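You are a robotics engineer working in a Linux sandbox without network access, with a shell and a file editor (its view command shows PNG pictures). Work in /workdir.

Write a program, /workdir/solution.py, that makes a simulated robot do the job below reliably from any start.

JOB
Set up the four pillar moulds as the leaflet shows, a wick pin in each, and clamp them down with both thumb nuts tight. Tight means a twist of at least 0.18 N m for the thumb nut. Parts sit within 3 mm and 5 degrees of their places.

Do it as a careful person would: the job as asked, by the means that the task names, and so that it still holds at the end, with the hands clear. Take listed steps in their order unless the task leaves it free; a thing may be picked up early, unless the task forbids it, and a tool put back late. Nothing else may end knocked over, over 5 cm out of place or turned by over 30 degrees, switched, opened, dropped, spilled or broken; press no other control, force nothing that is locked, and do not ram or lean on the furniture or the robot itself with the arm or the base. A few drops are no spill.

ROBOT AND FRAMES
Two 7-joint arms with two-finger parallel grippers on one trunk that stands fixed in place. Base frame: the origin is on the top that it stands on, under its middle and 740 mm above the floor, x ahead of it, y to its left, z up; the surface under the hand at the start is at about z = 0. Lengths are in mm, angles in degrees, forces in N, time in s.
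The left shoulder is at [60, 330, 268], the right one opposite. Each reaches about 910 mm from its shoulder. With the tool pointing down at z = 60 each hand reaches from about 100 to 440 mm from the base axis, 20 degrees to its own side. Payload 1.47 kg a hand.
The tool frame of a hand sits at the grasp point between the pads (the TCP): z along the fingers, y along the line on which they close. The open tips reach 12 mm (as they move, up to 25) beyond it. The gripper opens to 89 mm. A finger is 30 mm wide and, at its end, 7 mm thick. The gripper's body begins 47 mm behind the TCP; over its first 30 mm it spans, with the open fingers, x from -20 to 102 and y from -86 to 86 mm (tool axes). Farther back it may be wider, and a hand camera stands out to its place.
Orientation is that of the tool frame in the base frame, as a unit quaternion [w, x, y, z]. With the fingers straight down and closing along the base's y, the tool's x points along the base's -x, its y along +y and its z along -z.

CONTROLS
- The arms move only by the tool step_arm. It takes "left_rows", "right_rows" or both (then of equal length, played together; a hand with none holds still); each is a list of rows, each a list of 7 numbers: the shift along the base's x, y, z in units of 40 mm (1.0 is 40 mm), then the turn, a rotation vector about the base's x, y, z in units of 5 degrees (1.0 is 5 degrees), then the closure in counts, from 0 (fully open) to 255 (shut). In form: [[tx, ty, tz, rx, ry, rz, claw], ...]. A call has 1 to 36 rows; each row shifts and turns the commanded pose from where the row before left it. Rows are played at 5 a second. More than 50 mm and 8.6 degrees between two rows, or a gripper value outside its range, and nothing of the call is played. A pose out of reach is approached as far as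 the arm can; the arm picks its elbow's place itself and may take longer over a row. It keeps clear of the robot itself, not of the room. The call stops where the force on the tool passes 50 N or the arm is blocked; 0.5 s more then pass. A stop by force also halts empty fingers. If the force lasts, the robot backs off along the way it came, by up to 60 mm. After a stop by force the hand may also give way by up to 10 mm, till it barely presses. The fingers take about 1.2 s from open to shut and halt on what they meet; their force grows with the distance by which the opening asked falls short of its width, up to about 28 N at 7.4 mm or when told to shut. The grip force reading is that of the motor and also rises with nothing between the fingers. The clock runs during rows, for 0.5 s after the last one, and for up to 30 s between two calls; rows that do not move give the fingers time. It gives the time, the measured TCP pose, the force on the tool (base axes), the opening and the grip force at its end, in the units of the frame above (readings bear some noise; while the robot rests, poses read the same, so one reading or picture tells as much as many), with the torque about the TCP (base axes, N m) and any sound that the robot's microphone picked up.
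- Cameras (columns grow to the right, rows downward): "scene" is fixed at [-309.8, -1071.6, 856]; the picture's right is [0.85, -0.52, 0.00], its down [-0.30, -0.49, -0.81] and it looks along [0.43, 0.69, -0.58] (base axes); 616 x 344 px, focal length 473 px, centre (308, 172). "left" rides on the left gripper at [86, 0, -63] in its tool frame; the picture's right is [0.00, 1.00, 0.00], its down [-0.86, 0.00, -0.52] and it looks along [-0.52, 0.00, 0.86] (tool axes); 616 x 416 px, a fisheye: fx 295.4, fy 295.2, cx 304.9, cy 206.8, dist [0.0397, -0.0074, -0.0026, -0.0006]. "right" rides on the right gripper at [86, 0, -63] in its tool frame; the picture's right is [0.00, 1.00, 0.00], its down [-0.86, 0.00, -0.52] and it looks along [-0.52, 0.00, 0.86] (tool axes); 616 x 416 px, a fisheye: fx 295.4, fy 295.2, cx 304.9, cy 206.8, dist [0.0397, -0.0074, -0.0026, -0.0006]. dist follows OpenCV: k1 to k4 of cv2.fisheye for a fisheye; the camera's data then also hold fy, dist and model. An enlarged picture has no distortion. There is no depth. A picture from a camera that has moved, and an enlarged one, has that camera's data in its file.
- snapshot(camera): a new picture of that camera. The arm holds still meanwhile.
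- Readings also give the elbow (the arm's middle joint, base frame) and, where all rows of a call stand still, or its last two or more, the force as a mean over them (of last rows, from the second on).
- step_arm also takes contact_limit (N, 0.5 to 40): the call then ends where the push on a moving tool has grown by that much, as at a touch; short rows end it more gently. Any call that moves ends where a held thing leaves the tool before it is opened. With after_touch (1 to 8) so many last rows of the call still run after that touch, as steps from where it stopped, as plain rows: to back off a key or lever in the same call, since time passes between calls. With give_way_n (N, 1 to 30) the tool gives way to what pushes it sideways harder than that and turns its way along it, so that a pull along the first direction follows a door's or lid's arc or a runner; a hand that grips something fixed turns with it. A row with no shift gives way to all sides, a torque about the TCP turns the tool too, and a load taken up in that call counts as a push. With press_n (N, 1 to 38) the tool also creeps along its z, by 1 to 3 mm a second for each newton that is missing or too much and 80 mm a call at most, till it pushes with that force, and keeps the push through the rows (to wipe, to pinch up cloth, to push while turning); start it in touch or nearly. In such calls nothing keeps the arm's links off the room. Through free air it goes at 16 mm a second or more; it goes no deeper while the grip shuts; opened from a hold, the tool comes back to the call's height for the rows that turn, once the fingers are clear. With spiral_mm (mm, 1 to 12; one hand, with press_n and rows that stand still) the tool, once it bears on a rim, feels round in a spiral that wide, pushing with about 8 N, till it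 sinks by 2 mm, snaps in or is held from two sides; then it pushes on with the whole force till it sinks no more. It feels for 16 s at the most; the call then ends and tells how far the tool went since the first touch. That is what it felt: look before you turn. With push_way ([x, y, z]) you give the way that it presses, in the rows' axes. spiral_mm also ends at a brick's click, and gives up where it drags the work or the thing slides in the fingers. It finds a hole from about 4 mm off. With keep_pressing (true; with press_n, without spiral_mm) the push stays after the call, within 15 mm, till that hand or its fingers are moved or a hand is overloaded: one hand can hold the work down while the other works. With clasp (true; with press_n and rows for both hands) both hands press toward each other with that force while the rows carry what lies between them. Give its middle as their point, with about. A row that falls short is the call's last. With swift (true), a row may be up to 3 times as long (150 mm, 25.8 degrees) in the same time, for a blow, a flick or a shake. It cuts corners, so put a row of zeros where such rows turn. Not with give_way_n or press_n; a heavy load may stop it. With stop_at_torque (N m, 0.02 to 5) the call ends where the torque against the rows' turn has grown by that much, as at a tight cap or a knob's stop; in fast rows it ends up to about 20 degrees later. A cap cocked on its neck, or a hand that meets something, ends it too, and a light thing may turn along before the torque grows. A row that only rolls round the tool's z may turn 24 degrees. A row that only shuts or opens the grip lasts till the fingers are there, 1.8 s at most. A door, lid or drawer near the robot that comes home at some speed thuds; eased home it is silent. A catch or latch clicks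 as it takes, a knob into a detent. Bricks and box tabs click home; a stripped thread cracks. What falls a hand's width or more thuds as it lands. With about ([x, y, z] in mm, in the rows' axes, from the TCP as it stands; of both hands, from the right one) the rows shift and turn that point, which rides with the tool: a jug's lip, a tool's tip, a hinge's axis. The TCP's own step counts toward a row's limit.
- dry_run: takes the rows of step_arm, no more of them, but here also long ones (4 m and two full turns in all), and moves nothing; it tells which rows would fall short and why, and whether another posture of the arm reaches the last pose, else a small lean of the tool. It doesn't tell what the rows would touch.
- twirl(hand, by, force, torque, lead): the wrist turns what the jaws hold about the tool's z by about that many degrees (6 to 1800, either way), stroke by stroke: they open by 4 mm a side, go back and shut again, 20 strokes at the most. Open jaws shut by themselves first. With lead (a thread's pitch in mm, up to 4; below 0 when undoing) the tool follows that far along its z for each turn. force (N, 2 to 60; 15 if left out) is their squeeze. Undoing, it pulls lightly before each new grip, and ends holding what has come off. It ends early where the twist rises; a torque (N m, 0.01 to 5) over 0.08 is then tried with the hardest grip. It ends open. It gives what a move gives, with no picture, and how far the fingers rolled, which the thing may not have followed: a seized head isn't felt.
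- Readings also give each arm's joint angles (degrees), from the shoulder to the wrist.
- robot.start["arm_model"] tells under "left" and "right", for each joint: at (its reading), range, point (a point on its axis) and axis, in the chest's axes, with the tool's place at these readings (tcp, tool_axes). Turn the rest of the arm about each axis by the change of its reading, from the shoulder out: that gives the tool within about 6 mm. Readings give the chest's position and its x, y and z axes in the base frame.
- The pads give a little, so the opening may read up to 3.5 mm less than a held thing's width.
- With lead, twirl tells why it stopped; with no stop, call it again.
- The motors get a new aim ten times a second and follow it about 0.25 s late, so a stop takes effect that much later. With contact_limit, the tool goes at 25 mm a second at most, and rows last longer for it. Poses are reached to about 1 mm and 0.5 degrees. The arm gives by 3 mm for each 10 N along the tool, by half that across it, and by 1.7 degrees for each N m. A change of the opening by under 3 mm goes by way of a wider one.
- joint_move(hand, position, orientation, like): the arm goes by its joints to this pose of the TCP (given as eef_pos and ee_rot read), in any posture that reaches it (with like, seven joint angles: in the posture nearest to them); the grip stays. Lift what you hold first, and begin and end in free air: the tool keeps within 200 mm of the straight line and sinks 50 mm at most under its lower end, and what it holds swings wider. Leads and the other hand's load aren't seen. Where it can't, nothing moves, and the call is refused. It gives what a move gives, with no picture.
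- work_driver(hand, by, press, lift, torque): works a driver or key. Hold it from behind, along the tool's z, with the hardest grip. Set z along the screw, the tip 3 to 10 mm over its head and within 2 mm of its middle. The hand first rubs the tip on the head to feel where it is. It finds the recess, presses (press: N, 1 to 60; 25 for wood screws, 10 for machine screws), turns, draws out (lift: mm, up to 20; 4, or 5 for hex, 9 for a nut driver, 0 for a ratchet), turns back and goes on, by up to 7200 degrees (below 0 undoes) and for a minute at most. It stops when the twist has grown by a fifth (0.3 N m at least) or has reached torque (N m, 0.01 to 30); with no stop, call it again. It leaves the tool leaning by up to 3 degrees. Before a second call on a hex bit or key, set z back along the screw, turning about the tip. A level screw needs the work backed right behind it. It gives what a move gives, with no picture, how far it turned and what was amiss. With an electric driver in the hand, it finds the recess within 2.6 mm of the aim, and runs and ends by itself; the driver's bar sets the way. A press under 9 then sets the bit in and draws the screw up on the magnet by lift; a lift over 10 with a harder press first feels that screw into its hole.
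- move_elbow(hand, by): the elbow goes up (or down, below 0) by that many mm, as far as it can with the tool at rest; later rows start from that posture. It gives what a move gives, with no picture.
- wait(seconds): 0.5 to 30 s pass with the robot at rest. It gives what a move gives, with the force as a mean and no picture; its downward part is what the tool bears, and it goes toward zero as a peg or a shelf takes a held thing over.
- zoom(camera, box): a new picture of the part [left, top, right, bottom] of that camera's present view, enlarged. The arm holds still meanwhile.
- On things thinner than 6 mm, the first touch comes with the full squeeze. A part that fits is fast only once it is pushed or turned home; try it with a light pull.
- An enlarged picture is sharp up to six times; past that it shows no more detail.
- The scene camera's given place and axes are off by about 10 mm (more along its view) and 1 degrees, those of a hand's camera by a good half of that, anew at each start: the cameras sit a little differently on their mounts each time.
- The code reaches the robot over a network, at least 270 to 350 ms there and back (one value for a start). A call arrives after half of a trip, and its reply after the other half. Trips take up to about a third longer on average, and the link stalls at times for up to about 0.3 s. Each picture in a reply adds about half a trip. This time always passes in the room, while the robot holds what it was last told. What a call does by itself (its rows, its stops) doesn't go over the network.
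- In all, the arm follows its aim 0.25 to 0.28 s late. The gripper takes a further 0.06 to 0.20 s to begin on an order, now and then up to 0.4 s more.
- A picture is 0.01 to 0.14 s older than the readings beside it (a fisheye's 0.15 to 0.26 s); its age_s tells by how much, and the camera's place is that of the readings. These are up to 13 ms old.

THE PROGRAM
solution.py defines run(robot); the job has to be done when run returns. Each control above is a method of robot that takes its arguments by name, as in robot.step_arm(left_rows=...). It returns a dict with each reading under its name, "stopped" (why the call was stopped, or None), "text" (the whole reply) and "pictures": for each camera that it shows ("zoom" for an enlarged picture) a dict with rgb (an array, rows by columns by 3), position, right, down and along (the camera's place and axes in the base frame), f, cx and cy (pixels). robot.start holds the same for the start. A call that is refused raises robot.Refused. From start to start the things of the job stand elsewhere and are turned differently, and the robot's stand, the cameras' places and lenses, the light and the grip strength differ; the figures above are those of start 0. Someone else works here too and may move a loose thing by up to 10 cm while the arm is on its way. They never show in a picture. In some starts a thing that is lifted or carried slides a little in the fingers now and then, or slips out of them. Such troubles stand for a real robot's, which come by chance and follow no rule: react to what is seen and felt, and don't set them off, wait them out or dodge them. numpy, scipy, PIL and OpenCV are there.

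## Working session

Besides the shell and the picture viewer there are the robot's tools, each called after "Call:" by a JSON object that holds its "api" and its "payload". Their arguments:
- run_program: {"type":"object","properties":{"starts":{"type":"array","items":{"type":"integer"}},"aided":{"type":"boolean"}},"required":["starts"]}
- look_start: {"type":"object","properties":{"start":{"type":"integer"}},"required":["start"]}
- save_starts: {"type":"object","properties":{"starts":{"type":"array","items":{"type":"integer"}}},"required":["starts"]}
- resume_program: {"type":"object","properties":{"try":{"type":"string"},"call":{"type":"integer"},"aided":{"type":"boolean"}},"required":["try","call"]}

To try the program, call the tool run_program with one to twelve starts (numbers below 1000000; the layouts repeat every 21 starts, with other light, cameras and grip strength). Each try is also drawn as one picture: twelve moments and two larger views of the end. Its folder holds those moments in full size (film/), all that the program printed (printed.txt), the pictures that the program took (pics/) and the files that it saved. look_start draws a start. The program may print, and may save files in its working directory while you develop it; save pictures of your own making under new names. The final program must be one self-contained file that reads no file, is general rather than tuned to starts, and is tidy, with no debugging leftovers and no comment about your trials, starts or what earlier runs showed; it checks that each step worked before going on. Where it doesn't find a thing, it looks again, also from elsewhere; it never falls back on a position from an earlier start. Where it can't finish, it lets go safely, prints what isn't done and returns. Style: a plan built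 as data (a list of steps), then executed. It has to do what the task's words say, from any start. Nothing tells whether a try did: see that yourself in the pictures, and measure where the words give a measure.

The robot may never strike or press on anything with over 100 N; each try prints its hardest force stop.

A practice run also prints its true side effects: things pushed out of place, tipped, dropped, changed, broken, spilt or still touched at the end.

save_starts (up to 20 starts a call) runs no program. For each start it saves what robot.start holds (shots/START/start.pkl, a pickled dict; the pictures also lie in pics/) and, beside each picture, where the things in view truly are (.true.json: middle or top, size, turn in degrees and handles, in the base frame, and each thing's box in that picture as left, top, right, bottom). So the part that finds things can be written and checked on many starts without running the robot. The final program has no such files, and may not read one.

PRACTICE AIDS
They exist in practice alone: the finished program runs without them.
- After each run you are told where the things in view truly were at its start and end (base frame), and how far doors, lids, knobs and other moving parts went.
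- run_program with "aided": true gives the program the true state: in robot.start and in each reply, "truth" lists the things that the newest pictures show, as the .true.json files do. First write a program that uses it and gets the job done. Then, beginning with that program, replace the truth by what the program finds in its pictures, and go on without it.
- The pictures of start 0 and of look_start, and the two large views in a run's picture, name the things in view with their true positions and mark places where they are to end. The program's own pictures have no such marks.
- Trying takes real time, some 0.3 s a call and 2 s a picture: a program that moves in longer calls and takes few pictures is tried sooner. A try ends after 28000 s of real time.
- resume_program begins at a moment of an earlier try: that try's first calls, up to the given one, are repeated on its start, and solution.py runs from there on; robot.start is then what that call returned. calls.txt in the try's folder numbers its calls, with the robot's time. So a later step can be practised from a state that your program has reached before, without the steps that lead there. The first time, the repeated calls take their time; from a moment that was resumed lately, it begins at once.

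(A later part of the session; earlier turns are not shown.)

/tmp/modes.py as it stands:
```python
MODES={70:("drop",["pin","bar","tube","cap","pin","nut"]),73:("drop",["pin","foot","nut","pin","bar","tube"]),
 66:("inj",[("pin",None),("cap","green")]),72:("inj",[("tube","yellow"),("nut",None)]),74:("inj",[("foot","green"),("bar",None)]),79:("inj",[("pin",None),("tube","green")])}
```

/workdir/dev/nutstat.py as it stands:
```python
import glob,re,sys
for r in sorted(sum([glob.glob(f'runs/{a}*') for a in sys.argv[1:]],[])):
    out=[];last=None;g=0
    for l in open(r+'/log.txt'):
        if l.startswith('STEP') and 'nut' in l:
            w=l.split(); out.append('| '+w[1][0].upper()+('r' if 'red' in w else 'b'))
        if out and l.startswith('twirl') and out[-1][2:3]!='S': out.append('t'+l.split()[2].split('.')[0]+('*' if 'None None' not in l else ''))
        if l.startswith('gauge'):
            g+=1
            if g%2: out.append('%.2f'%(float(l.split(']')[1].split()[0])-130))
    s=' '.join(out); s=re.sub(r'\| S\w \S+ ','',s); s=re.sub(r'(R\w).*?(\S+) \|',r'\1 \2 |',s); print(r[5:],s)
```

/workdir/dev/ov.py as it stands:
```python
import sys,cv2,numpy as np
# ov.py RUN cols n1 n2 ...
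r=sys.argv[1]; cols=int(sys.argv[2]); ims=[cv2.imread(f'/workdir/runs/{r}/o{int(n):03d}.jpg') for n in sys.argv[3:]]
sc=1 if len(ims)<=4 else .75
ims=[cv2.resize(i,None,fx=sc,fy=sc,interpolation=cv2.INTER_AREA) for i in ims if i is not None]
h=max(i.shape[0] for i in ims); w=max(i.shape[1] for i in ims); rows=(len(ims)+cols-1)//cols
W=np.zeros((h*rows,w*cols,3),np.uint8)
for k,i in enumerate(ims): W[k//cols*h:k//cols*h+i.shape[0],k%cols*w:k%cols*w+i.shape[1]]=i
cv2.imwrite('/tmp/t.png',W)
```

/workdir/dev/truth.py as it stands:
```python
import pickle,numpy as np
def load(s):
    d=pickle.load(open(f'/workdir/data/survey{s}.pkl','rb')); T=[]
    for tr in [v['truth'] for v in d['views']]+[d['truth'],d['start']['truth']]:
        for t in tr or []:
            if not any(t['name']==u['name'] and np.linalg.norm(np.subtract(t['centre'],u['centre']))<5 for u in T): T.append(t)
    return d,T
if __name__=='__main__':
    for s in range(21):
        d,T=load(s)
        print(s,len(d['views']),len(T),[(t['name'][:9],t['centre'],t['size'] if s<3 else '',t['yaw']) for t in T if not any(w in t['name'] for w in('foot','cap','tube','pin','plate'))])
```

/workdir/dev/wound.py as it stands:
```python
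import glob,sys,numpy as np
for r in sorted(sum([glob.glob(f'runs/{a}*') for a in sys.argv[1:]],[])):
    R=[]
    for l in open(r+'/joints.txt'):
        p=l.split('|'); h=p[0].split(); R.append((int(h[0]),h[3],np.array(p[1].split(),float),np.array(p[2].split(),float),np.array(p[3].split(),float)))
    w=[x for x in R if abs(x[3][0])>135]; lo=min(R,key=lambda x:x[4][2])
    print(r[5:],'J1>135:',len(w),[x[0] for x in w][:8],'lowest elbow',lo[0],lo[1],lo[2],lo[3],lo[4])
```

```bash
cd /workdir; rm -rf runs/034*/pics/*; python3 dev/nutstat.py 034; python3 dev/wound.py 034; grep -n "cap of the green" runs/034_start188/log.txt | head; awk '/STEP set in the cap of the green/{f=1} f' runs/034_start188/log.txt | cut -c1-200 | head -90
```

```text
034_start181 | Rr 0.29 | Rb -0.19 | Tr 0.60 t329* -0.06 | Tb -0.04 t205* -0.79 | Tr -0.18 t1* -0.36
034_start182 | Rr 0.66 | Rb -0.04 | Tr 0.63 t327* -0.12 | Tb -0.29 t217* -0.73 | Tr 0.26 t2* 0.11
034_start183 | Rr 0.77 | Rb 0.17 | Tr 0.99 t509* -0.23 | Tb 0.46 t254* -0.66 | Tr -0.32 t1* -0.60
034_start184 | Rr 0.38 | Rb -0.10 | Tr 0.92 t312* -0.52 | Tb 0.02 t164* -0.36 | Tr -0.07 t22* -0.45
034_start185 | Rr 0.80 | Rb -0.24 | Tr 0.76 t464* -0.40 | Tb -0.47 t193* -0.94 | Tr -0.39 t1* -0.46
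034_start186 | Rr 0.59 | Rb -0.33 | Tr 0.82 t308* -0.13 | Tb -0.11 t133* -0.98 | Tr -0.01 t1* -0.50
034_start187 | Rr 0.63 | Rb -0.62 | Tr 0.63 t194* 0.11 | Tb -0.37 t1* -0.64 | Tr -0.20 t12* 0.12
034_start188 
034_start189 | Rr 0.69 | Rb -0.18 | Tr 0.68 t337* 0.07 | Tb -0.35 t0* -0.47 | Tr -0.14 t2* -0.01
034_start190 | Rr 0.69 | Rb -0.20 | Tr 0.77 t313* -0.31 | Tb -0.33 t189* -0.57 | Tr -0.23 t15* -0.29
034_start191 | Rr 0.75 | Rb -0.47 | Tr 0.52 t480* -0.65 | Tb -0.29 t199* -0.88 | Tr -0.59 t21* -0.59
034_start192 | Rr 0.85 | Rb -0.07 | Tr 0.95 t412* -0.51 | Tb -0.31 t174* -0.68 | Tr -0.20 t2* -0.26
034_start181 J1>135: 0 [] lowest elbow 63 left [110. 113. 322.] [  8. -91.  34. 144.  34. 102.  19.] [-235.  342.  304.]
034_start182 J1>135: 13 [348, 349, 382, 383, 384, 385, 386, 387] lowest elbow 59 left [270. 250. 320.] [-26. -83.  24. 152.  30.  89. -14.] [-184.  186.  354.]
034_start183 J1>135: 5 [612, 613, 614, 615, 616] lowest elbow 27 right [ 111. -110.  322.] [  8. -91.  35. 143.  34. 102.  19.] [-234. -342.  305.]
034_start184 J1>135: 5 [671, 672, 673, 674, 675] lowest elbow 27 right [ 111. -111.  323.] [  8. -91.  34. 143.  34. 102.  19.] [-233. -341.  308.]
034_start185 J1>135: 11 [546, 547, 548, 549, 550, 551, 966, 967] lowest elbow 286 left [111. 112. 321.] [  4. -94.  34. 143.  36. 105.  15.] [-236.  320.  288.]
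034_start186 J1>135: 5 [260, 261, 262, 263, 264] lowest elbow 21 right [ 272. -249.  322.] [-24. -81.  24. 152.  29.  88. -12.] [-188. -193.  360.]
034_start187 J1>135: 5 [116, 117, 118, 119, 120] lowest elbow 183 left [163. 138. 139.] [ -2. -89.  57. 165.  57.  97.  80.] [-226.  276.  303.]
034_start188 J1>135: 0 [] lowest elbow 65 left [114. 109. 322.] [  9. -90.  35. 143.  33. 100.  19.] [-234.  345.  313.]
034_start189 J1>135: 1 [485] lowest elbow 21 right [ 270. -251.  321.] [-27. -83.  24. 152.  30.  89. -15.] [-183. -183.  351.]
034_start190 J1>135: 4 [593, 594, 595, 596] lowest elbow 176 left [277. 254. 242.] [ 84. -89. -40. 156. -44.  99.  12.] [ 63. 622. 311.]
034_start191 J1>135: 8 [326, 327, 328, 359, 360, 361, 362, 363] lowest elbow 27 right [ 112. -111.  320.] [  8. -91.  35. 144.  34. 102.  19.] [-237. -345.  306.]
034_start192 J1>135: 3 [251, 252, 253] lowest elbow 558 right [255. -75. 140.] [-28. -75.  68. 148.  64.  89.  81.] [-161. -155.  362.]
220:STEP set in the cap of the green mould call 554 t=959
248:STEP set in the cap of the green mould call 628 t=1097
260:STEP set in the cap of the green mould call 669 t=1184
272:STEP set in the cap of the green mould call 711 t=1266
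284:STEP set in the cap of the green mould call 754 t=1346
296:STEP set in the cap of the green mould call 795 t=1425
322:<run_path>.Stuck: could not set in the cap of the green mould
STEP set in the cap of the green mould call 554 t=959
elbow 3.02 [ 44.6 -49.6  14.3 170.2  12.6  59.4 137.5] None 
== green cap right 1.83 0.0 90.0 0.0 972.7 [ 45. -50.  14. 170.  13.  59. 138.] 
see green cap [ 0.57 -0.33  0.  ] 1.0 [096]
see green cap [-0.05 -0.51  0.  ] 1.0 [097]
grip 44.4 26.8 [-0.28  0.12 -0.45] [-0.1  0.3  0.4] 
stopped stopped in row 14 (right hand): the held thing left the tool; the commanded pose is now the measured one None 
TROUBLE the right arm did not get through (stopped in row 14 (right hand): the held thing left the tool; the commanded pose is now the measured one) 
station right [098]
elbow 2.37 [ 59.6 -28.3 -20.4 131.1   6.2  62.6 -52.1] None 
station right [099]
station right [100]
station left [101]
plate [377.27 -82.94   0.  ] -93.42 0.71 0.71 548 1.13 
again ['green cap'] 
elbow 6.31 [ -2.2 -18.8  36.3 140.3  13.   55.6 111.7] None 
study green cap [ 374.69 -124.79   18.92] -22.7 1.93 0.74 0.37 [102]
study green cap [ 374.69 -124.79   18.92] -22.7 1.93 0.74 0.37 [103]
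study green cap [ 374.69 -124.79   18.92] -22.7 1.93 0.74 0.37 [104]
likely green cap [ 307.71 -127.92    7.  ] 0.0 0.7 1.0 
likely green cap [ 308.74 -126.15   23.  ] 0.0 0.45 1.0 
likely green cap [516.56 359.36   7.  ] 0.0 0.32 1.0 
likely green cap [ 309.44 -102.98   23.  ] 0.0 0.18 1.0 
likely green cap [ 275.92 -135.54    7.  ] 0.0 0.11 1.0 
likely green cap [ 349.38 -123.21   23.  ] 0.0 0.17 0.59 
study green cap [ 305.68 -125.74   21.86] 179.17 159.28 0.96 1.0 [105]
study green cap [ 305.68 -125.74   21.86] 179.17 159.28 0.96 1.0 [106]
study green cap [ 305.68 -125.74   21.86] 179.17 159.28 0.96 1.0 [107]
STEP set in the cap of the green mould call 628 t=1097
TROUBLE the green cap is out of the fingers' reach 
station right [108]
station right [109]
station right [110]
station left [111]
plate [377.23 -82.94   0.  ] -93.47 0.69 0.69 545 1.24 
again ['green cap'] 
elbow 1.41 [ 19.7 -28.7  21.1 150.1  11.9  57.3  72.6] None 
study green cap [ 305.64 -125.86   22.3 ] 179.18 158.83 0.95 1.0 [112]
study green cap [ 305.64 -125.86   22.3 ] 179.18 158.83 0.95 1.0 [113]
study green cap [ 305.64 -125.86   22.3 ] 179.18 158.83 0.95 1.0 [114]
STEP set in the cap of the green mould call 669 t=1184
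TROUBLE the green cap is out of the fingers' reach 
station right [115]
station right [116]
station right [117]
station left [118]
plate [377.16 -83.13   0.  ] -93.41 0.7 0.7 546 1.17 
again ['green cap'] 
elbow 5.86 [ 10.  -27.1  28.9 147.5  14.7  57.2 148.9] None 
study green cap [ 305.68 -125.85   21.92] 179.17 159.19 0.96 1.0 [119]
study green cap [ 305.68 -125.85   21.92] 179.17 159.19 0.96 1.0 [120]
study green cap [ 305.68 -125.85   21.92] 179.17 159.19 0.96 1.0 [121]
STEP set in the cap of the green mould call 711 t=1266
TROUBLE the green cap is out of the fingers' reach 
station right [122]
station right [123]
station right [124]
station left [125]
plate [377.28 -82.97   0.  ] -93.42 0.7 0.7 546 1.16 
again ['green cap'] 
elbow 4.03 [ 18.3 -25.9  22.5 148.3  11.3  56.5 113.3] None 
study green cap [ 305.77 -125.84   21.93] 179.17 159.06 0.97 1.0 [126]
study green cap [ 305.77 -125.84   21.93] 179.17 159.06 0.97 1.0 [127]
study green cap [ 305.77 -125.84   21.93] 179.17 159.06 0.97 1.0 [128]
STEP set in the cap of the green mould call 754 t=1346
TROUBLE the green cap is out of the fingers' reach 
station right [129]
station right [130]
station right [131]
station left [132]
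plate [377.23 -83.     0.  ] -93.41 0.69 0.69 546 1.09 
again ['green cap'] 
elbow 5.58 [ 16.5 -29.8  23.7 150.3  14.   57.9  70.4] None 
study green cap [ 305.73 -125.77   21.65] 179.18 158.71 0.94 1.0 [133]
study green cap [ 305.73 -125.77   21.65] 179.18 158.71 0.94 1.0 [134]
study green cap [ 305.73 -125.77   21.65] 179.18 158.71 0.94 1.0 [135]
STEP set in the cap of the green mould call 795 t=1425
TROUBLE the green cap is out of the fingers' reach 
CRASH Traceback (most recent call last):
  File "solution.py", line 2477, in work
    step.action(job, step.kind, step.place)
    ~~~~~~~~~~~^^^^^^^^^^^^^^^^^^^^^^^^^^^^
  File "solution.py", line 2353, in set_in
    part, seat = self.insert(kind, place)
                 ~~~~~~~~~~~^^^^^^^^^^^^^
  File "solution.py", line 2332, in insert
    drop = self.fetch(kind, place, self.seat(kind, place))
  File "solution.py", line 2174, in fetch
    self.shift(strays)
    ~~~~~~~~~~^^^^^^^^
```

View /workdir/runs/034_start188/film.png

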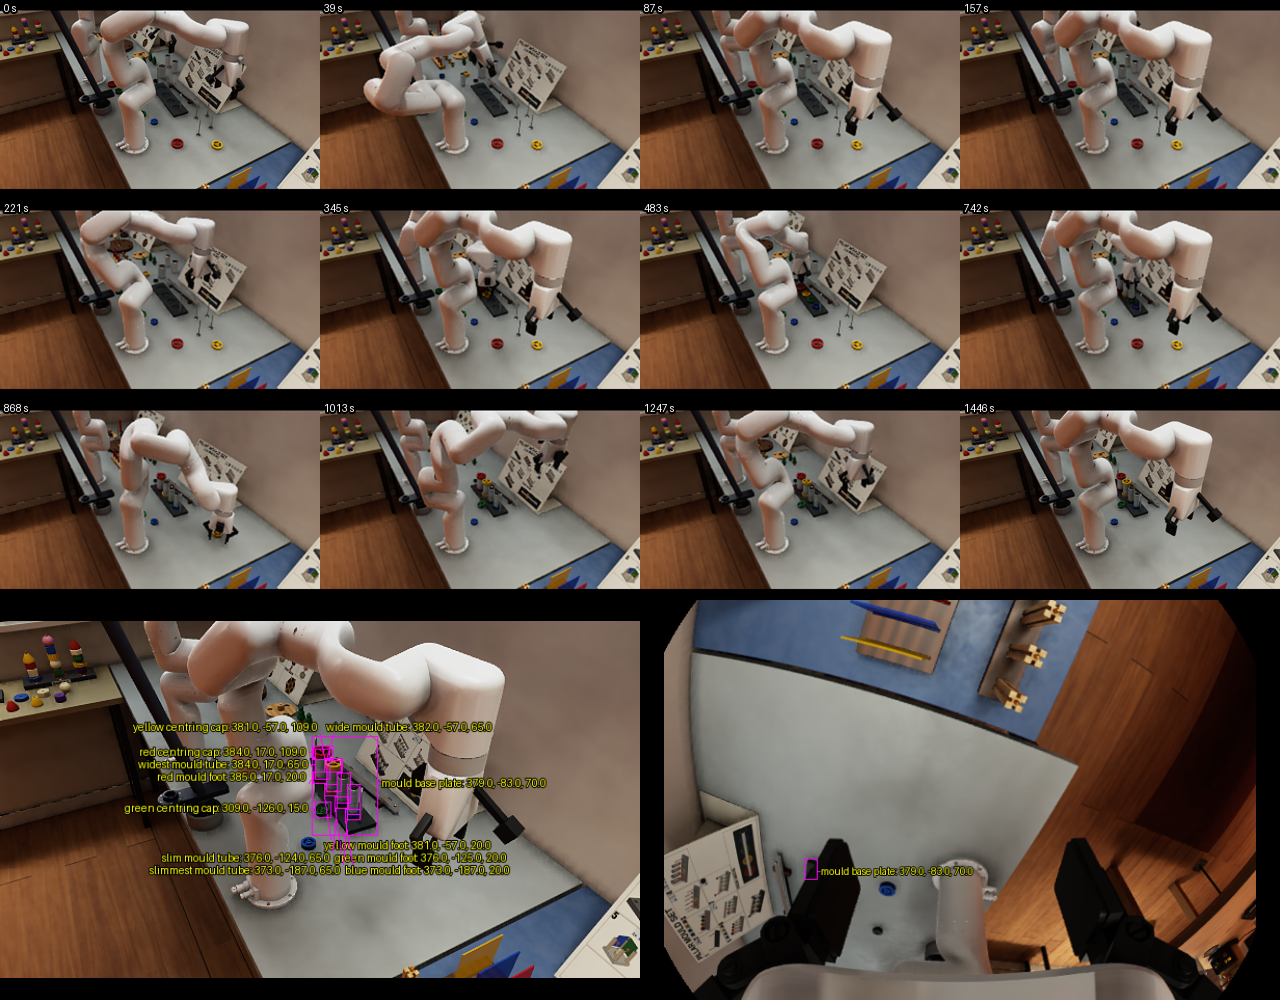

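```bash
cd /workdir && python3 dev/ov.py 034_start188 3 105 106 107 && cat dev/lib.py && ls runs/034_start188/s*.pkl | tail -8; ls dev
```

```text
import glob,sys,os,pickle,time
os.environ.setdefault('OMP_NUM_THREADS','1')
def log(*a,**k): pass
for f in sorted(glob.glob('/workdir/src/*.py')): exec(compile(open(f).read(),f,'exec'))
sys.path.insert(0,'/workdir/dev')
from truth import load
np.set_printoptions(precision=2,suppress=True,linewidth=170)
def overlay(view,items,scale=1):
    im=cv2.resize(view.rgb,None,fx=scale,fy=scale,interpolation=cv2.INTER_CUBIC).copy()
    m=cv2.resize(view.open_pixels,None,fx=scale,fy=scale,interpolation=cv2.INTER_NEAREST)
    cv2.drawContours(im,cv2.findContours(m,cv2.RETR_LIST,cv2.CHAIN_APPROX_NONE)[0],-1,(0,255,255),1)
    for shape,pose in items:
        P=shape.seen_from(pose.inverse().apply(view.eye.at),np.linalg.norm(view.eye.at-pose.at)<.45*view.focal[0])[0]
        for u,v in (view.project(pose.apply(P))+.5)*scale-.5:
            if 0<=u<im.shape[1] and 0<=v<im.shape[0]: cv2.circle(im,(int(round(u)),int(round(v))),1,(255,0,255),-1)
    return im
def save(ims,cols=3,out='/tmp/t.png'):
    h=max(i.shape[0] for i in ims); w=max(i.shape[1] for i in ims); cols=min(cols,len(ims)); rows=(len(ims)+cols-1)//cols
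    W=np.zeros((h*rows,w*cols,3),np.uint8)
    for k,i in enumerate(ims):
        if i.ndim==2: i=np.dstack([i]*3)
        W[k//cols*h:k//cols*h+i.shape[0],k%cols*w:k%cols*w+i.shape[1]]=np.clip(i,0,255)
    cv2.imwrite(out,W[...,::-1])

def getv(run,n):
    d=pickle.load(open(f'/workdir/runs/{run}/v{n:03d}.pkl','rb')); d['rgb']=cv2.imdecode(d['rgb'],1); m=Mount(); m.error=d['error']; return View(d,m,d['opening']),[Pose(*p) for p in d['poses']]
def crop(v,items,c,half,scale):
    im=overlay(v,items,scale); u=(v.project(np.array(c,float))*scale).astype(int); h=half*scale
    im=cv2.copyMakeBorder(im,h,h,h,h,0); return im[max(u[1],0):u[1]+2*h,max(u[0],0):u[0]+2*h]
def survey_views(s):
    d,T=load(s); M={k:Mount() for k in SIDES}
    for k,e in pickle.load(open(f'/workdir/data/mount{s}.pkl','rb')).items(): M[k].error=e
    return [View(v['pic'],M[v['hand']]) for v in d['views']],T
def mosaic(V,z=0):
    L=[from_above(v,v.rgb,z) for v in V]; g=np.stack(np.meshgrid(MAP_X,MAP_Y),-1)
    D=np.array([np.where(seen,np.linalg.norm(g-v.eye.at[:2],axis=2),1e4) for v,(im,seen) in zip(V,L)])
    A=np.array([im for im,_ in L]); k=D.argmin(0)
    return np.take_along_axis(A,k[None,...,None],0)[0]*(D.min(0)<1e4)[...,None].astype(np.uint8)
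def survey_parts(s):
    P,L=pickle.load(open(f'/workdir/data/parts{s}.pkl','rb')); return [Part(k,c,Pose(a,x)) for k,c,a,x in P],Pose(*L)
def load_state(run,call):
    S=pickle.load(open(f'/workdir/runs/{run}/s{call:04d}.pkl','rb')); sc=Scene()
    sc.parts=[Part(k,c,Pose(*p)) for k,c,p in S['parts']]; sc.leaflet=Pose(*S['leaflet'])
    c=sc.clutter; c.counts[:,1]=2*(np.unpackbits(S['solid'])[:np.prod(S['shape'])].reshape(S['shape'])[:26]==0); c.forget([])
    return sc,S
def height_map(sc):
    h=sc.clutter.solid.sum(0)*12; im=cv2.applyColorMap(np.uint8(np.clip(h,0,255)),cv2.COLORMAP_JET)[...,::-1].copy(); im[h==0]=255
    for b in sc.blocks()+ROBOT_BLOCKS: im[np.abs(b.beside(sc.clutter.map))<2.5]=0
    return cv2.resize(im,None,fx=2,fy=2,interpolation=cv2.INTER_NEAREST).transpose(1,0,2)[::-1,::-1]
def why(sc,part,side,tool,play=7):
    pts=np.vstack([tool.apply(hand_points(open_width(part,g),5)) for g in (0,play)])
    blocks=[b for b in sc.blocks([part]) if not b.is_under(part.pose.at)]
    back,along,up=sc.leaflet.inverse().apply(pts).T; s,c=np.sin(np.radians(LEAFLET_LEAN)),np.cos(np.radians(LEAFLET_LEAN))
    P=[posture(side,tool.shifted(UP*r)) for r in (0,160)]
    return dict(spin=spin(side,tool),parts=min(b.distance(pts).min() for b in blocks),robot=min(b.distance(pts).min() for b in ROBOT_BLOCKS),
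      leaf=outside(up*s-back*c,np.abs(along)-LEAFLET_HALF,up-LEAFLET_LENGTH*c).min()-3,wall=sc.leaflet.at[0]+LEAFLET_DEPTH-pts[:,0].max(),clut=sc.clutter.distance(pts).min(),
      arm=min(arm_room(side,pts+UP*r) for r in (0,110)),low=pts[:,2].min(),strain=max(p.strain for p in P) if all(P) else -1)
def run_views(run,S=None):
    V=[];sides=[]
    for l in open(f'/workdir/runs/{run}/log.txt'):
        if l.startswith('station'): sides.append((l.split()[1],int(l.split('[')[-1].split(']')[0])))
        elif l.startswith('found'): break
    M={s:Mount() for s in SIDES}
    for side,n in sides:
        v=getv(run,n)[0]; v.mount=M[side]
        if S: v.mount.error=S['arms'][side][0]; v.open_pixels=v.mask_hand()
        V.append(v)
    return V,M
def first_state(run): return load_state(run,int(sorted(glob.glob(f'/workdir/runs/{run}/s0*.pkl'))[0][-8:-4]))
def rough_views(run):
    """station views with the mounts as they are after the first calibration (cached)"""
    views,M=run_views(run); f=f'/workdir/data/rough_{run}.pkl'
    if not os.path.exists(f):
        learn_mounts(list(M.values()), views, rough_rings(views), ((16, 0.3), (6, 0.5), (3, 0.7))); pickle.dump({k:m.error for k,m in M.items()},open(f,'wb'))
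    for k,e in pickle.load(open(f,'rb')).items(): M[k].error=e
    for v in views: v.open_pixels=v.mask_hand()
    return views
import types
def job_of(sc,S):
    j=Job.__new__(Job); j.scene=sc; j.hands=types.SimpleNamespace(side=S['side'],load=None,scene=sc); j.filled={k:sc.parts[i] for k,i in S['filled'].items()}; j.lost=[]; j.vouched=[]; return j
def states(run): return [int(f[-8:-4]) for f in sorted(glob.glob(f'/workdir/runs/{run}/s[0-9]*.pkl'))]
runs/034_start188/s0486.pkl
runs/034_start188/s0528.pkl
runs/034_start188/s0554.pkl
runs/034_start188/s0628.pkl
runs/034_start188/s0669.pkl
runs/034_start188/s0711.pkl
runs/034_start188/s0754.pkl
runs/034_start188/s0795.pkl
barfit.py
build.sh
cal.py
cal147.py
chk.py
dbg.py
ed.py
fall.py
fall0.py
final.py
fs.py
holdstat.py
kin0.py
kin1.py
lg.sh
lib.py
mini.py
modes.py
nutstat.py
ov.py
plate2.py
resume.py
surv.py
tile.py
truth.py
v0.py
ways.py
wound.py
x1.py
x2.py
x3.py
x_drop.py
x_mix.py
x_nut.py
```

View /tmp/t.png

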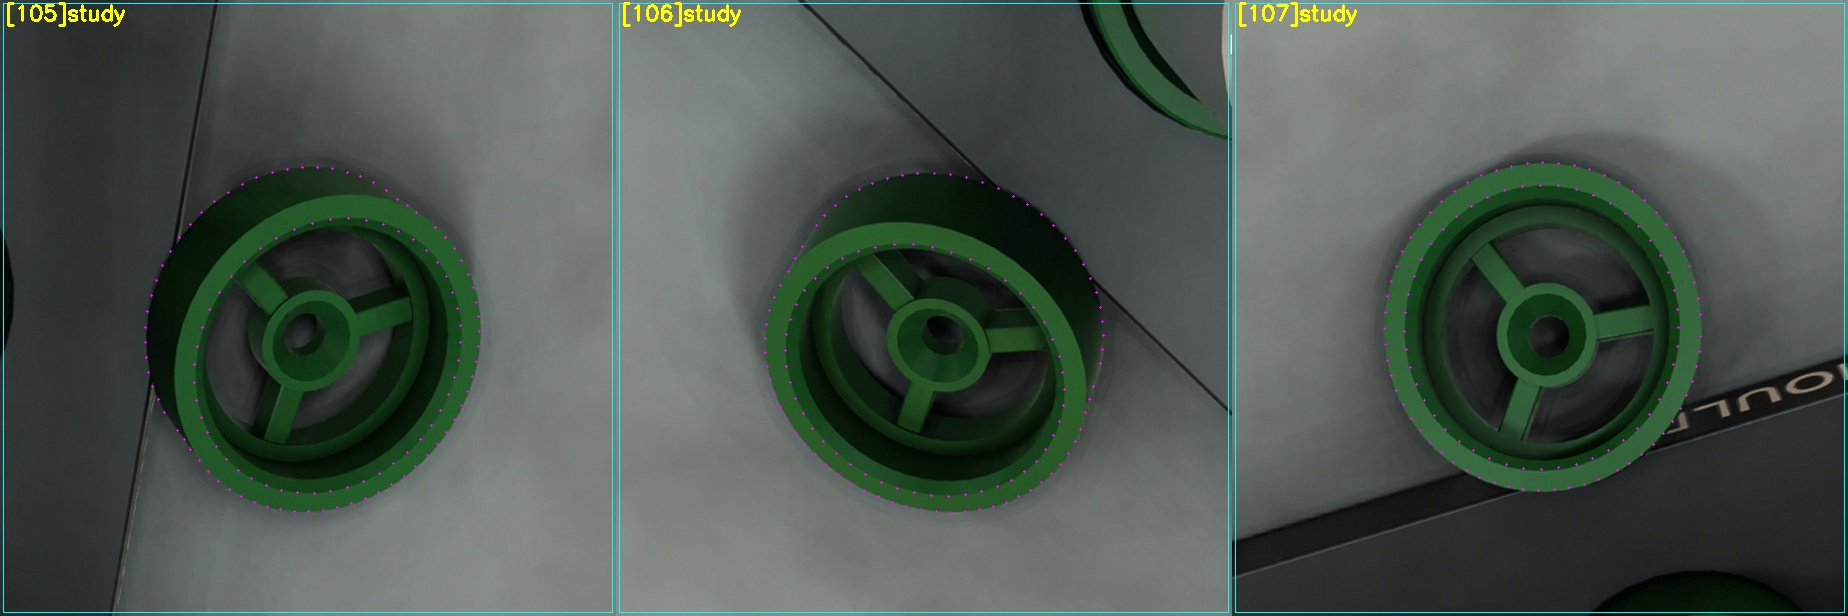

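```bash
cd /workdir && cat dev/x_mix.py dev/modes.py; nproc; for s in 184 185 189 182; do echo == $s; grep -nE "TROUBLE|^study|^down|^==|again" runs/034_start$s/log.txt | grep -A7 -E "TROUBLE" | cut -c1-170 | uniq -f1 -w60 | head -60; done
```

```text
import os,traceback
INJECT=[]; RNG=np.random.default_rng(0)
_travel=Hands.travel
def _dropping(self,goal):
    if self.load and INJECT and INJECT[0][0]==self.load.kind and (INJECT[0][1] in (None,self.load.colour)):
        INJECT.pop(0); arm=self.arm; poses=self.route(goal)
        if poses:
            rows=arm.rows_along(poses); k=int(RNG.integers(1,max(len(rows)-2,2))); rows=[list(r) for r in rows[:k+2]]
            for r in rows[k:]: r[6]=float(max(0,(FULL_OPENING-self.load.width-25)/CLAW_STEP))
            arm.play(rows); arm.still(2) if False else None
            arm.play([[0,0,0,0,0,0,rows[-1][6]]]*2); arm.set_fingers(0)
            log("INJECT",self.load,self.load_pose.at,k,len(poses),arm.opening)
            raise Trouble("dropped on purpose")
    _travel(self,goal)
Hands.travel=_dropping
def drop_tests(job,kinds):
    hands,sc=job.hands,job.scene
    for kind in kinds:
        colour=COLOURS[RNG.integers(4)]; place={"nut":STUD_AT,"bar":None}.get(kind,colour)
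        INJECT[:]=[(kind,None)]; trouble=None; part=None; log("STEP drop",kind,colour,job=job)
        try:
          for n in range(7):
            try:
                if trouble:
                    job.recover(trouble); trouble=None
                if part is None or INJECT:
                    seat=job.seat(kind,place); drop=job.fetch(kind,colour,seat); part=hands.load
                    hands.travel(hands.tool_for(seat,drop).shifted(UP*(152-seat.at[2])))
                else:
                    log("STEP regain",part,part.pose.at,part.pose.lean,job=job)
                    for _ in range(6):
                        if part.upright and sc.plate.blocks()[0].beside(part.outline(part.pose)).min()>=0: break
                        job.shift([part]); 
                        if kind=="bar" and not job.study(part): raise Astray(part)
                    if not job.study(part) or not part.upright: raise Astray(part)
                    log("RESULT ok",part,n); job.vouched.clear(); break
            except Trouble as t:
                log("TROUBLE",t); trouble=t
          else: raise Stuck("too many")
        except Stuck as t:
            log("RESULT fail",part,t,job=job)
            if hands.load: return
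            job.lost.clear()
            if part: sc.parts.remove(part)
_work=work
def work(job,plan):
    global RNG
    start=int(os.getcwd().split('start')[-1]); RNG=np.random.default_rng(start)
    mode=MODES.get(start); log("MODE",start,mode)
    if mode and mode[0]=="drop": return drop_tests(job,mode[1])
    if mode: INJECT[:]=mode[1]
    _work(job,plan)
MODES={}
2
== 184
163:TROUBLE the left arm did not get through (stopped in row 7 (left hand): the held thing left the tool; the commanded pose is now the measured one) 
170:again ['green tube'] 
180:study green tube [306.28 410.65  17.73] -129.35 90.24 0.78 1.0 [074]
184:== green tube right 53.27 0.0 -131.57 43.94 821.9 [ 49.  55.  29.  72. -52.  18.  61.] 
189:down [ 0.08 -0.5   0.06] -0.04 [-0.1 -0.6  0. ] 
193:== green tube right 0.36 0.0 -230.0 0.0 873.7 [-37. -10. 105. 129.  14.  49. 109.] 
--
272:TROUBLE the right arm did not get through (stopped in row 7 (right hand): the held thing left the tool; the commanded pose is now the measured one) 
279:again ['bar'] 
294:study bar [474.58 124.04  13.73] 82.08 0.14 0.97 0.33 [120]
295:study bar [474.58 124.04  13.73] 82.08 0.14 0.97 0.33 [121]
296:study bar [474.58 124.04  13.73] 82.08 0.14 0.97 0.33 [122]
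297:study bar [474.58 124.04  13.73] 82.08 0.14 0.97 0.33 [123]
301:study bar [474.66 124.17  13.78] 82.1 0.19 0.98 0.33 [126]
302:study bar [474.66 124.17  13.78] 82.1 0.19 0.98 0.33 [127]
== 185
114:TROUBLE the pin does not sit well in the fingers 
116:TROUBLE the left arm did not get through (stopped in row 15 (left hand): the held thing left the tool; the commanded pose is now the measured one) 
125:again ['pin'] 
136:== pin left 0.29 0.0 -210.0 0.0 624.6 [ 17.  39.  48.  92. -32.  63.  44.] 
145:== pin right 3.26 0.0 -90.0 0.0 675.6 [-24.  19.  42. 116. -16.  51. -64.] 
154:== pin left 143.18 0.0 24.78 19.97 734.7 [ -31.   35.   31.   91.    2.   52. -163.] 
156:TROUBLE the pin is not where it was 
163:again ['pin'] 
171:study pin [366.37 692.74  21.3 ] -0.0 0.29 0.12 1.0 [069]
172:study pin [366.37 692.74  21.3 ] -0.0 0.29 0.12 1.0 [070]
173:study pin [366.37 692.74  21.3 ] -0.0 0.29 0.12 1.0 [071]
174:study pin [565.11 714.29  67.92] -176.43 112.46 0.17 1.0 [072]
175:study pin [565.11 714.29  67.92] -176.43 112.46 0.17 1.0 [073]
179:study pin [695.4  704.55  41.99] 5.14 87.5 0.35 1.0 [074]
--
311:TROUBLE the left arm did not get through (stopped in row 8 (left hand): the held thing left the tool; the commanded pose is now the measured one) 
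324:again ['yellow cap'] 
331:study yellow cap [154.28 -41.86  -0.27] -0.0 0.07 0.92 1.0 [136]
332:study yellow cap [154.28 -41.86  -0.27] -0.0 0.07 0.92 1.0 [137]
333:study yellow cap [154.28 -41.86  -0.27] -0.0 0.07 0.92 1.0 [138]
335:== yellow cap right 0.29 0.0 -60.0 0.0 1654.7 [ 72. -25.  -0. 158.  -0.  47. -48.] 
345:== green cap right 1.55 0.0 -160.0 0.0 1696.1 [ 22. -49. -22. 169. -19.  60.  -3.] 
350:TROUBLE the right arm did not get through (stopped in row 10 (right hand): the held thing left the tool; the commanded pose is now the measured one) 
358:again ['green cap'] 
366:study green cap [ 256.97 -232.35    0.02] 0.0 0.18 0.91 1.0 [150]
367:study green cap [ 256.97 -232.35    0.02] 0.0 0.18 0.91 1.0 [151]
368:study green cap [ 256.97 -232.35    0.02] 0.0 0.18 0.91 1.0 [152]
370:== green cap right 2.76 0.0 -110.0 0.0 1778.8 [ 18. -49.  11. 172.  10.  58. -51.] 
380:== blue cap right 1.03 0.0 90.0 0.0 1825.0 [ 29. -20.  26. 151.  11.  48. 136.] 
396:study bar [505.68  89.48  13.87] 88.2 0.18 1.0 0.33 [165]
== 189
126:TROUBLE the pin does not sit well in the fingers 
128:down [ 1.63  0.46 -1.18] -1.18 [0.4 0.7 0.2] 
131:== pin right 3.84 0.0 -220.0 0.0 619.0 [ 50. -45.   9. 168.   8.  57.  92.] 
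140:== pin right 1.82 0.0 -140.0 0.0 654.0 [ 28. -12. -42. 142. -11.  47. -46.] 
149:== red tube right 0.59 0.0 -100.0 0.0 687.8 [ 61. -14.   4. 148.   1.  47. -16.] 
158:== yellow tube left 5.95 0.0 10.0 0.0 741.1 [  -9.   29.   31.   97.  -17.   59. -142.] 
169:== green tube left 0.64 0.0 -70.0 0.0 795.7 [ -4. -42.  15. 166.  12.  56. 111.] 
180:== blue tube left 0.33 0.0 -80.0 0.0 836.6 [  5.  14.  25. 116.  -7.  51. 134.] 
184:TROUBLE the left arm did not get through (stopped in row 12 (left hand): the held thing left the tool; the commanded pose is now the measured one) 
190:again ['blue tube'] 
198:study blue tube [486.3   69.26  12.82] 130.14 88.57 0.8 1.0 [082]
199:study blue tube [486.3   69.26  12.82] 130.14 88.57 0.8 1.0 [083]
200:study blue tube [486.3   69.26  12.82] 130.14 88.57 0.8 1.0 [084]
202:== blue tube left 42.67 0.0 -217.59 30.0 959.2 [ 39.  -8.  -5. 155.  27.   3. -30.] 
208:down [1.21 1.66 0.17] 0.23 [ 0.8 -0.9  0.9] 
212:== blue tube left 0.3 0.0 -70.0 0.0 1013.7 [ -8. -24.  33. 152.  16.  50. 121.] 
--
238:TROUBLE the right arm did not get through (stopped in row 11 (right hand): the held thing left the tool; the commanded pose is now the measured one) 
246:again ['yellow cap'] 
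248:study yellow cap [223.2  -63.58   0.74] 32.58 0.74 0.93 1.0 [103]
249:study yellow cap [223.2  -63.58   0.74] 32.58 0.74 0.93 1.0 [104]
250:study yellow cap [223.2  -63.58   0.74] 32.58 0.74 0.93 1.0 [105]
252:== yellow cap right 0.5 0.0 -50.0 0.0 1230.0 [ 73. -24. -14. 156.  -8.  46. -65.] 
262:== green cap right 2.42 0.0 40.0 0.0 1269.5 [ 23.   6. -44. 128.   6.  48. 115.] 
273:== blue cap right 0.2 0.0 -170.0 0.0 1309.2 [ -4. -16. -34. 146. -12.  48. -39.] 
== 182
110:TROUBLE the blue foot is not on its seat 
112:== blue foot left 16.86 0.0 60.0 10.0 528.4 [ 17. -11.  21. 145.  20.  45. -96.] 
117:down [1.2  0.68 1.38] 1.43 [ 0.   1.  -0.2] 
118:== blue foot left 17.33 0.0 50.0 10.0 572.9 [ 23.  30.  45. 102. -14.  53. -59.] 
130:== pin left 0.11 0.0 50.0 0.0 632.4 [ 14.  31.  46. 100. -25.  60. -61.] 
135:TROUBLE the pin does not sit well in the fingers 
138:down [-1.87  0.82 -2.28] -2.27 [0.5 0.1 0.5] 
141:== pin left 3.15 0.0 50.0 0.0 706.6 [ 21.  45.  50.  82. -36.  70. -55.] 
154:== pin left 0.32 0.0 -10.0 0.0 776.7 [  -5.   25.   53.  111.  -24.   56. -130.] 
172:== pin left 0.32 0.0 -110.0 0.0 859.2 [-94. -20. 144. 110.  14.  54. 113.] 
184:== pin left 0.98 0.0 -120.0 0.0 917.5 [  1.  20.  66. 120. -23.  54. 140.] 
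194:== red tube left 0.23 0.0 -250.0 0.0 965.2 [-15. -39. -16. 165. -12.  54. -91.] 
203:== yellow tube left 10.42 0.0 -210.0 10.0 1001.0 [ -2. -61.  22. 172.  15.  78. -26.] 
```

```bash
cd /workdir && sed -n '104,260p' runs/034_start185/log.txt | grep -v "^station\|^elbow" | cut -c1-170
```

```text
seat [ 0.63 -0.22  0.  ] 0.94 97 [047]
ready [0.24 0.12 0.29] [-0.05 -0.01  0.11] 
touch [ 0.04 -0.18 -0.01] [-0.3 -0.2  1. ] 
check [-0.17  0.61 -1.3 ] 0.18 0.96 [048]
STEP set in the pin of the yellow mould call 258 t=503
== pin left 0.26 0.0 0.0 0.0 513.2 [   6.   35.   52.   97.  -30.   63. -113.] 
see pin [-0.04 -1.15  0.  ] 0.82 [049]
grip 4.8 25.0 [ 0.26 -0.39 -0.66] [-0.7  0.3 -0.2] 
swing [ 4.97 -0.25 -0.03] 0.55 [050]
hold [-0.01 -0.06 12.22] [-0.  0.  0.] 0.31 0.94 [051]
TROUBLE the pin does not sit well in the fingers 
stopped stopped in row 15 (left hand): the held thing left the tool; the commanded pose is now the measured one None 
TROUBLE the left arm did not get through (stopped in row 15 (left hand): the held thing left the tool; the commanded pose is now the measured one) 
plate [375.65 146.93   0.  ] -91.99 0.91 0.91 533 0.9 
again ['pin'] 
likely pin [672.32 324.43   9.23] 96.0 0.71 1.0 
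likely pin [677.22 328.86   2.11] 96.0 0.7 1.0 
likely pin [676.77 323.72  23.91] 96.0 0.67 1.0 
likely pin [676.63 321.49  28.92] 96.0 0.66 1.0 
likely pin [695.59 337.67  -0.46] 96.0 0.66 1.0 
likely pin [696.3  328.85  31.06] 96.0 0.65 1.0 
likely pin [450.94 623.93  50.  ] 0.0 0.63 1.0 
likely pin [443.92 598.36  74.  ] 0.0 0.6 1.0 
park ('left', array([  53.8,   13.6,  -43.6,   87.8,   19.5,  100. , -150.1])) 
STEP set in the pin of the yellow mould call 301 t=608
== pin left 0.29 0.0 -210.0 0.0 624.6 [ 17.  39.  48.  92. -32.  63.  44.] 
see pin [0.59 0.01 0.  ] 0.86 [056]
grip 4.9 25.5 [ 0.42 -0.84 -0.14] [ 0.2 -0.2  0.1] 
swing [-0.41 -0.34 -0.  ] 0.89 [057]
seat [ 0.44 -0.33  0.  ] 0.95 94 [058]
ready [0.61 0.56 0.19] [ 0.05 -0.04  0.14] 
touch [0.51 0.56 0.09] [-0.5  1.1  1.4] 
check [-0.27  0.49 -0.53] 0.11 0.97 [059]
STEP set in the pin of the green mould call 327 t=657
== pin right 3.26 0.0 -90.0 0.0 675.6 [-24.  19.  42. 116. -16.  51. -64.] 
see pin [-0.55 -0.57  0.  ] 0.83 [060]
grip 5.0 25.3 [-0.48 -0.15  0.63] [0.5 0.1 0.9] 
swing [ 0.26 -0.21 -0.  ] 0.86 [061]
seat [ 0.31 -1.2   0.  ] 0.85 91 [062]
ready [ 0.39  0.25 -0.4 ] [-0.12 -0.11  0.03] 
touch [0.09 0.15 0.  ] [ 0.7 -0.9  0. ] 
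check [-0.26  0.56 -0.45] 0.13 0.95 [063]
STEP set in the pin of the blue mould call 355 t=708
== pin left 143.18 0.0 24.78 19.97 734.7 [ -31.   35.   31.   91.    2.   52. -163.] 
see pin [-3.28 -5.54  0.  ] 0.02 [064]
TROUBLE the pin is not where it was 
plate [375.39 147.13   0.  ] -91.92 0.9 0.9 296 0.68 
again ['pin'] 
likely pin [678.96 709.28  35.54] 96.0 0.61 1.0 
likely pin [364.57 684.7   74.  ] 0.0 0.66 0.88 
likely pin [617.77 711.59  32.69] 96.0 0.56 1.0 
likely pin [661.2  712.71  31.04] 96.0 0.56 1.0 
likely pin [597.54 712.97  31.48] 96.0 0.55 1.0 
likely pin [645.62 714.05  29.16] 96.0 0.53 1.0 
park ('left', array([  60.2,   14.9,  -51.5,   87.7,   21. ,  100.6, -151.5])) 
study pin [366.37 692.74  21.3 ] -0.0 0.29 0.12 1.0 [069]
study pin [366.37 692.74  21.3 ] -0.0 0.29 0.12 1.0 [070]
study pin [366.37 692.74  21.3 ] -0.0 0.29 0.12 1.0 [071]
study pin [565.11 714.29  67.92] -176.43 112.46 0.17 1.0 [072]
study pin [565.11 714.29  67.92] -176.43 112.46 0.17 1.0 [073]
park ('left', array([-38.8,  63.3,  19.8,  25.5, -17.5,  92.1, -92.3])) 
short [638.64 722.55 207.46] [641.24 723.95 219.16] 2 [-37.8  64.3  18.5  21.8 -16.8  94.6 -92.8] time: 869.0 left_eef_pos: [637.7, 723.2, 207.2] left_ee_rot: [-0.003, 0.
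short [637.14 722.25 209.96] [641.24 723.95 380.  ] 5 [-38.3  61.9  17.2  25.9 -15.2  93.1 -92.7] time: 870.2 left_eef_pos: [636.2, 722.9, 209.7] left_ee_rot: [-0.002, 0.
study pin [695.4  704.55  41.99] 5.14 87.5 0.35 1.0 [074]
park ('left', array([-70.2, -28.6,  59.2, 120.2,  19.2,  57.2,  16.8])) 
plate [375.38 146.99   0.  ] -91.95 0.86 0.86 694 0.69 
again ['pin'] 
likely pin [680.81 711.36  32.77] 96.0 0.57 1.0 
likely pin [334.12 161.52  14.71] 96.0 0.71 0.79 
likely pin [664.37 713.71  27.47] 96.0 0.52 1.0 
likely pin [334.04 159.86  15.88] 96.0 0.7 0.72 
likely pin [-94.14 674.85   0.54] 96.0 0.5 1.0 
likely pin [-79.13 668.35  27.52] 96.0 0.5 1.0 
likely pin [735.82 647.18  22.08] 96.0 0.48 1.0 
study pin [297.74 193.27  10.93] 134.83 80.64 0.83 1.0 [091]
study pin [297.74 193.27  10.93] 134.83 80.64 0.83 1.0 [092]
study pin [297.74 193.27  10.93] 134.83 80.64 0.83 1.0 [093]
STEP set in the pin of the blue mould call 520 t=1078
== pin right 158.19 0.0 -218.09 28.21 1112.2 [-89. -18. 159. 114. -31.  42. 135.] 
see pin [-0.19 -1.13  0.  ] 0.79 [094]
see pin [ 0.3  -0.27  0.  ] 0.7 [095]
grip 4.6 25.4 [ 0.33 -0.94 -0.99] [ 0.  -0.2 -1.4] 
dry 21 right hand would fall short: row 12 (row 12: the arm would meet the robot's body; short by 25.0 mm and 1.0 degrees; another posture of the arm reaches the last pos
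swing [0.34 0.21 1.47] 0.24 [096]
hold [-0.14  0.2   0.74] [-0.  0.  0.] 0.23 0.23 [097]
down [ 0.9   0.07 -2.86] -2.8 [ 0.8 -0.1 -0.5] 
park ('right', array([-95.7,  18.7, 106.9, 155.1, -41.5,  24.9,  27.6])) 
park ('right', array([-46.8, -23.5,  62.5, 136.4,  25. ,  57.4,  61.8])) 
park ('right', array([-26.9, -16.6,  41.2, 138.5,  13.7,  55.2, -52.6])) 
study pin [ 392.99 -226.29   11.59] 97.74 94.93 0.91 1.0 [098]
study pin [ 392.99 -226.29   11.59] 97.74 94.93 0.91 1.0 [099]
study pin [ 392.99 -226.29   11.59] 97.74 94.93 0.91 1.0 [100]
== pin right 48.83 0.0 -159.44 40.0 1221.0 [-19.  32.  46. 101. -16.  97.  13.] 
see pin [1.38 0.58 0.  ] 0.85 [101]
see pin [-0.24 -0.25  0.  ] 0.68 [102]
grip 4.7 25.5 [-0.62 -0.34  0.29] [ 0.  -0.2  0. ] 
swing [ 0.95 -0.37  0.65] 0.39 [103]
hold [ 1.56  0.   -1.09] [-0.  0. -0.] 0.35 0.35 [104]
down [-0.42 -0.13  1.19] 1.2 [-0.4  0.8  1.1] 
park ('right', array([ -26.8,   42.5,   47.2,   91.8,   -1.2,  105.8, -144.2])) 
== pin right 0.67 0.0 70.0 0.0 1280.0 [-22. -16.  44. 144.  15.  48. 120.] 
see pin [-0.47  0.65  0.  ] 0.9 [105]
grip 4.9 24.9 [ 0.11  0.43 -0.78] [-0.3 -0.4 -1.2] 
swing [ 1.15 -0.25 -0.  ] 0.87 [106]
seat [-0.09 -0.92  0.  ] 0.87 55 [107]
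ready [-0.86 -0.23  0.18] [-0.07  0.29  0.09] 
touch [-0.36  0.17 -0.02] [-0.5  0.5  0.9] 
check [-0.09  0.06 -1.71] 0.31 0.96 [108]
STEP set in the tube of the red mould call 629 t=1312
== red tube left 3.28 0.0 -100.0 0.0 1330.2 [-27.  -1.  19. 135.   0.  46.  71.] 
see red tube [-0.68  0.82  0.  ] 0.86 [109]
grip 47.3 26.4 [-0.04 -0.29  1.25] [ 1.  -0.3  0.9] 
hold [-1.02 -0.48  0.74] [-0.    0.01 -0.  ] 0.95 0.95 [110]
seat [-0.23 -0.22  0.  ] 0.96 121 [111]
ready [ 0.14 -0.14 -0.25] [-0.02 -0.36  0.13] 
touch [0.04 0.16 7.55] [-0.4 -0.1  0.5] 
press 7.25 [-3.4 -0.6  6.8] 
```

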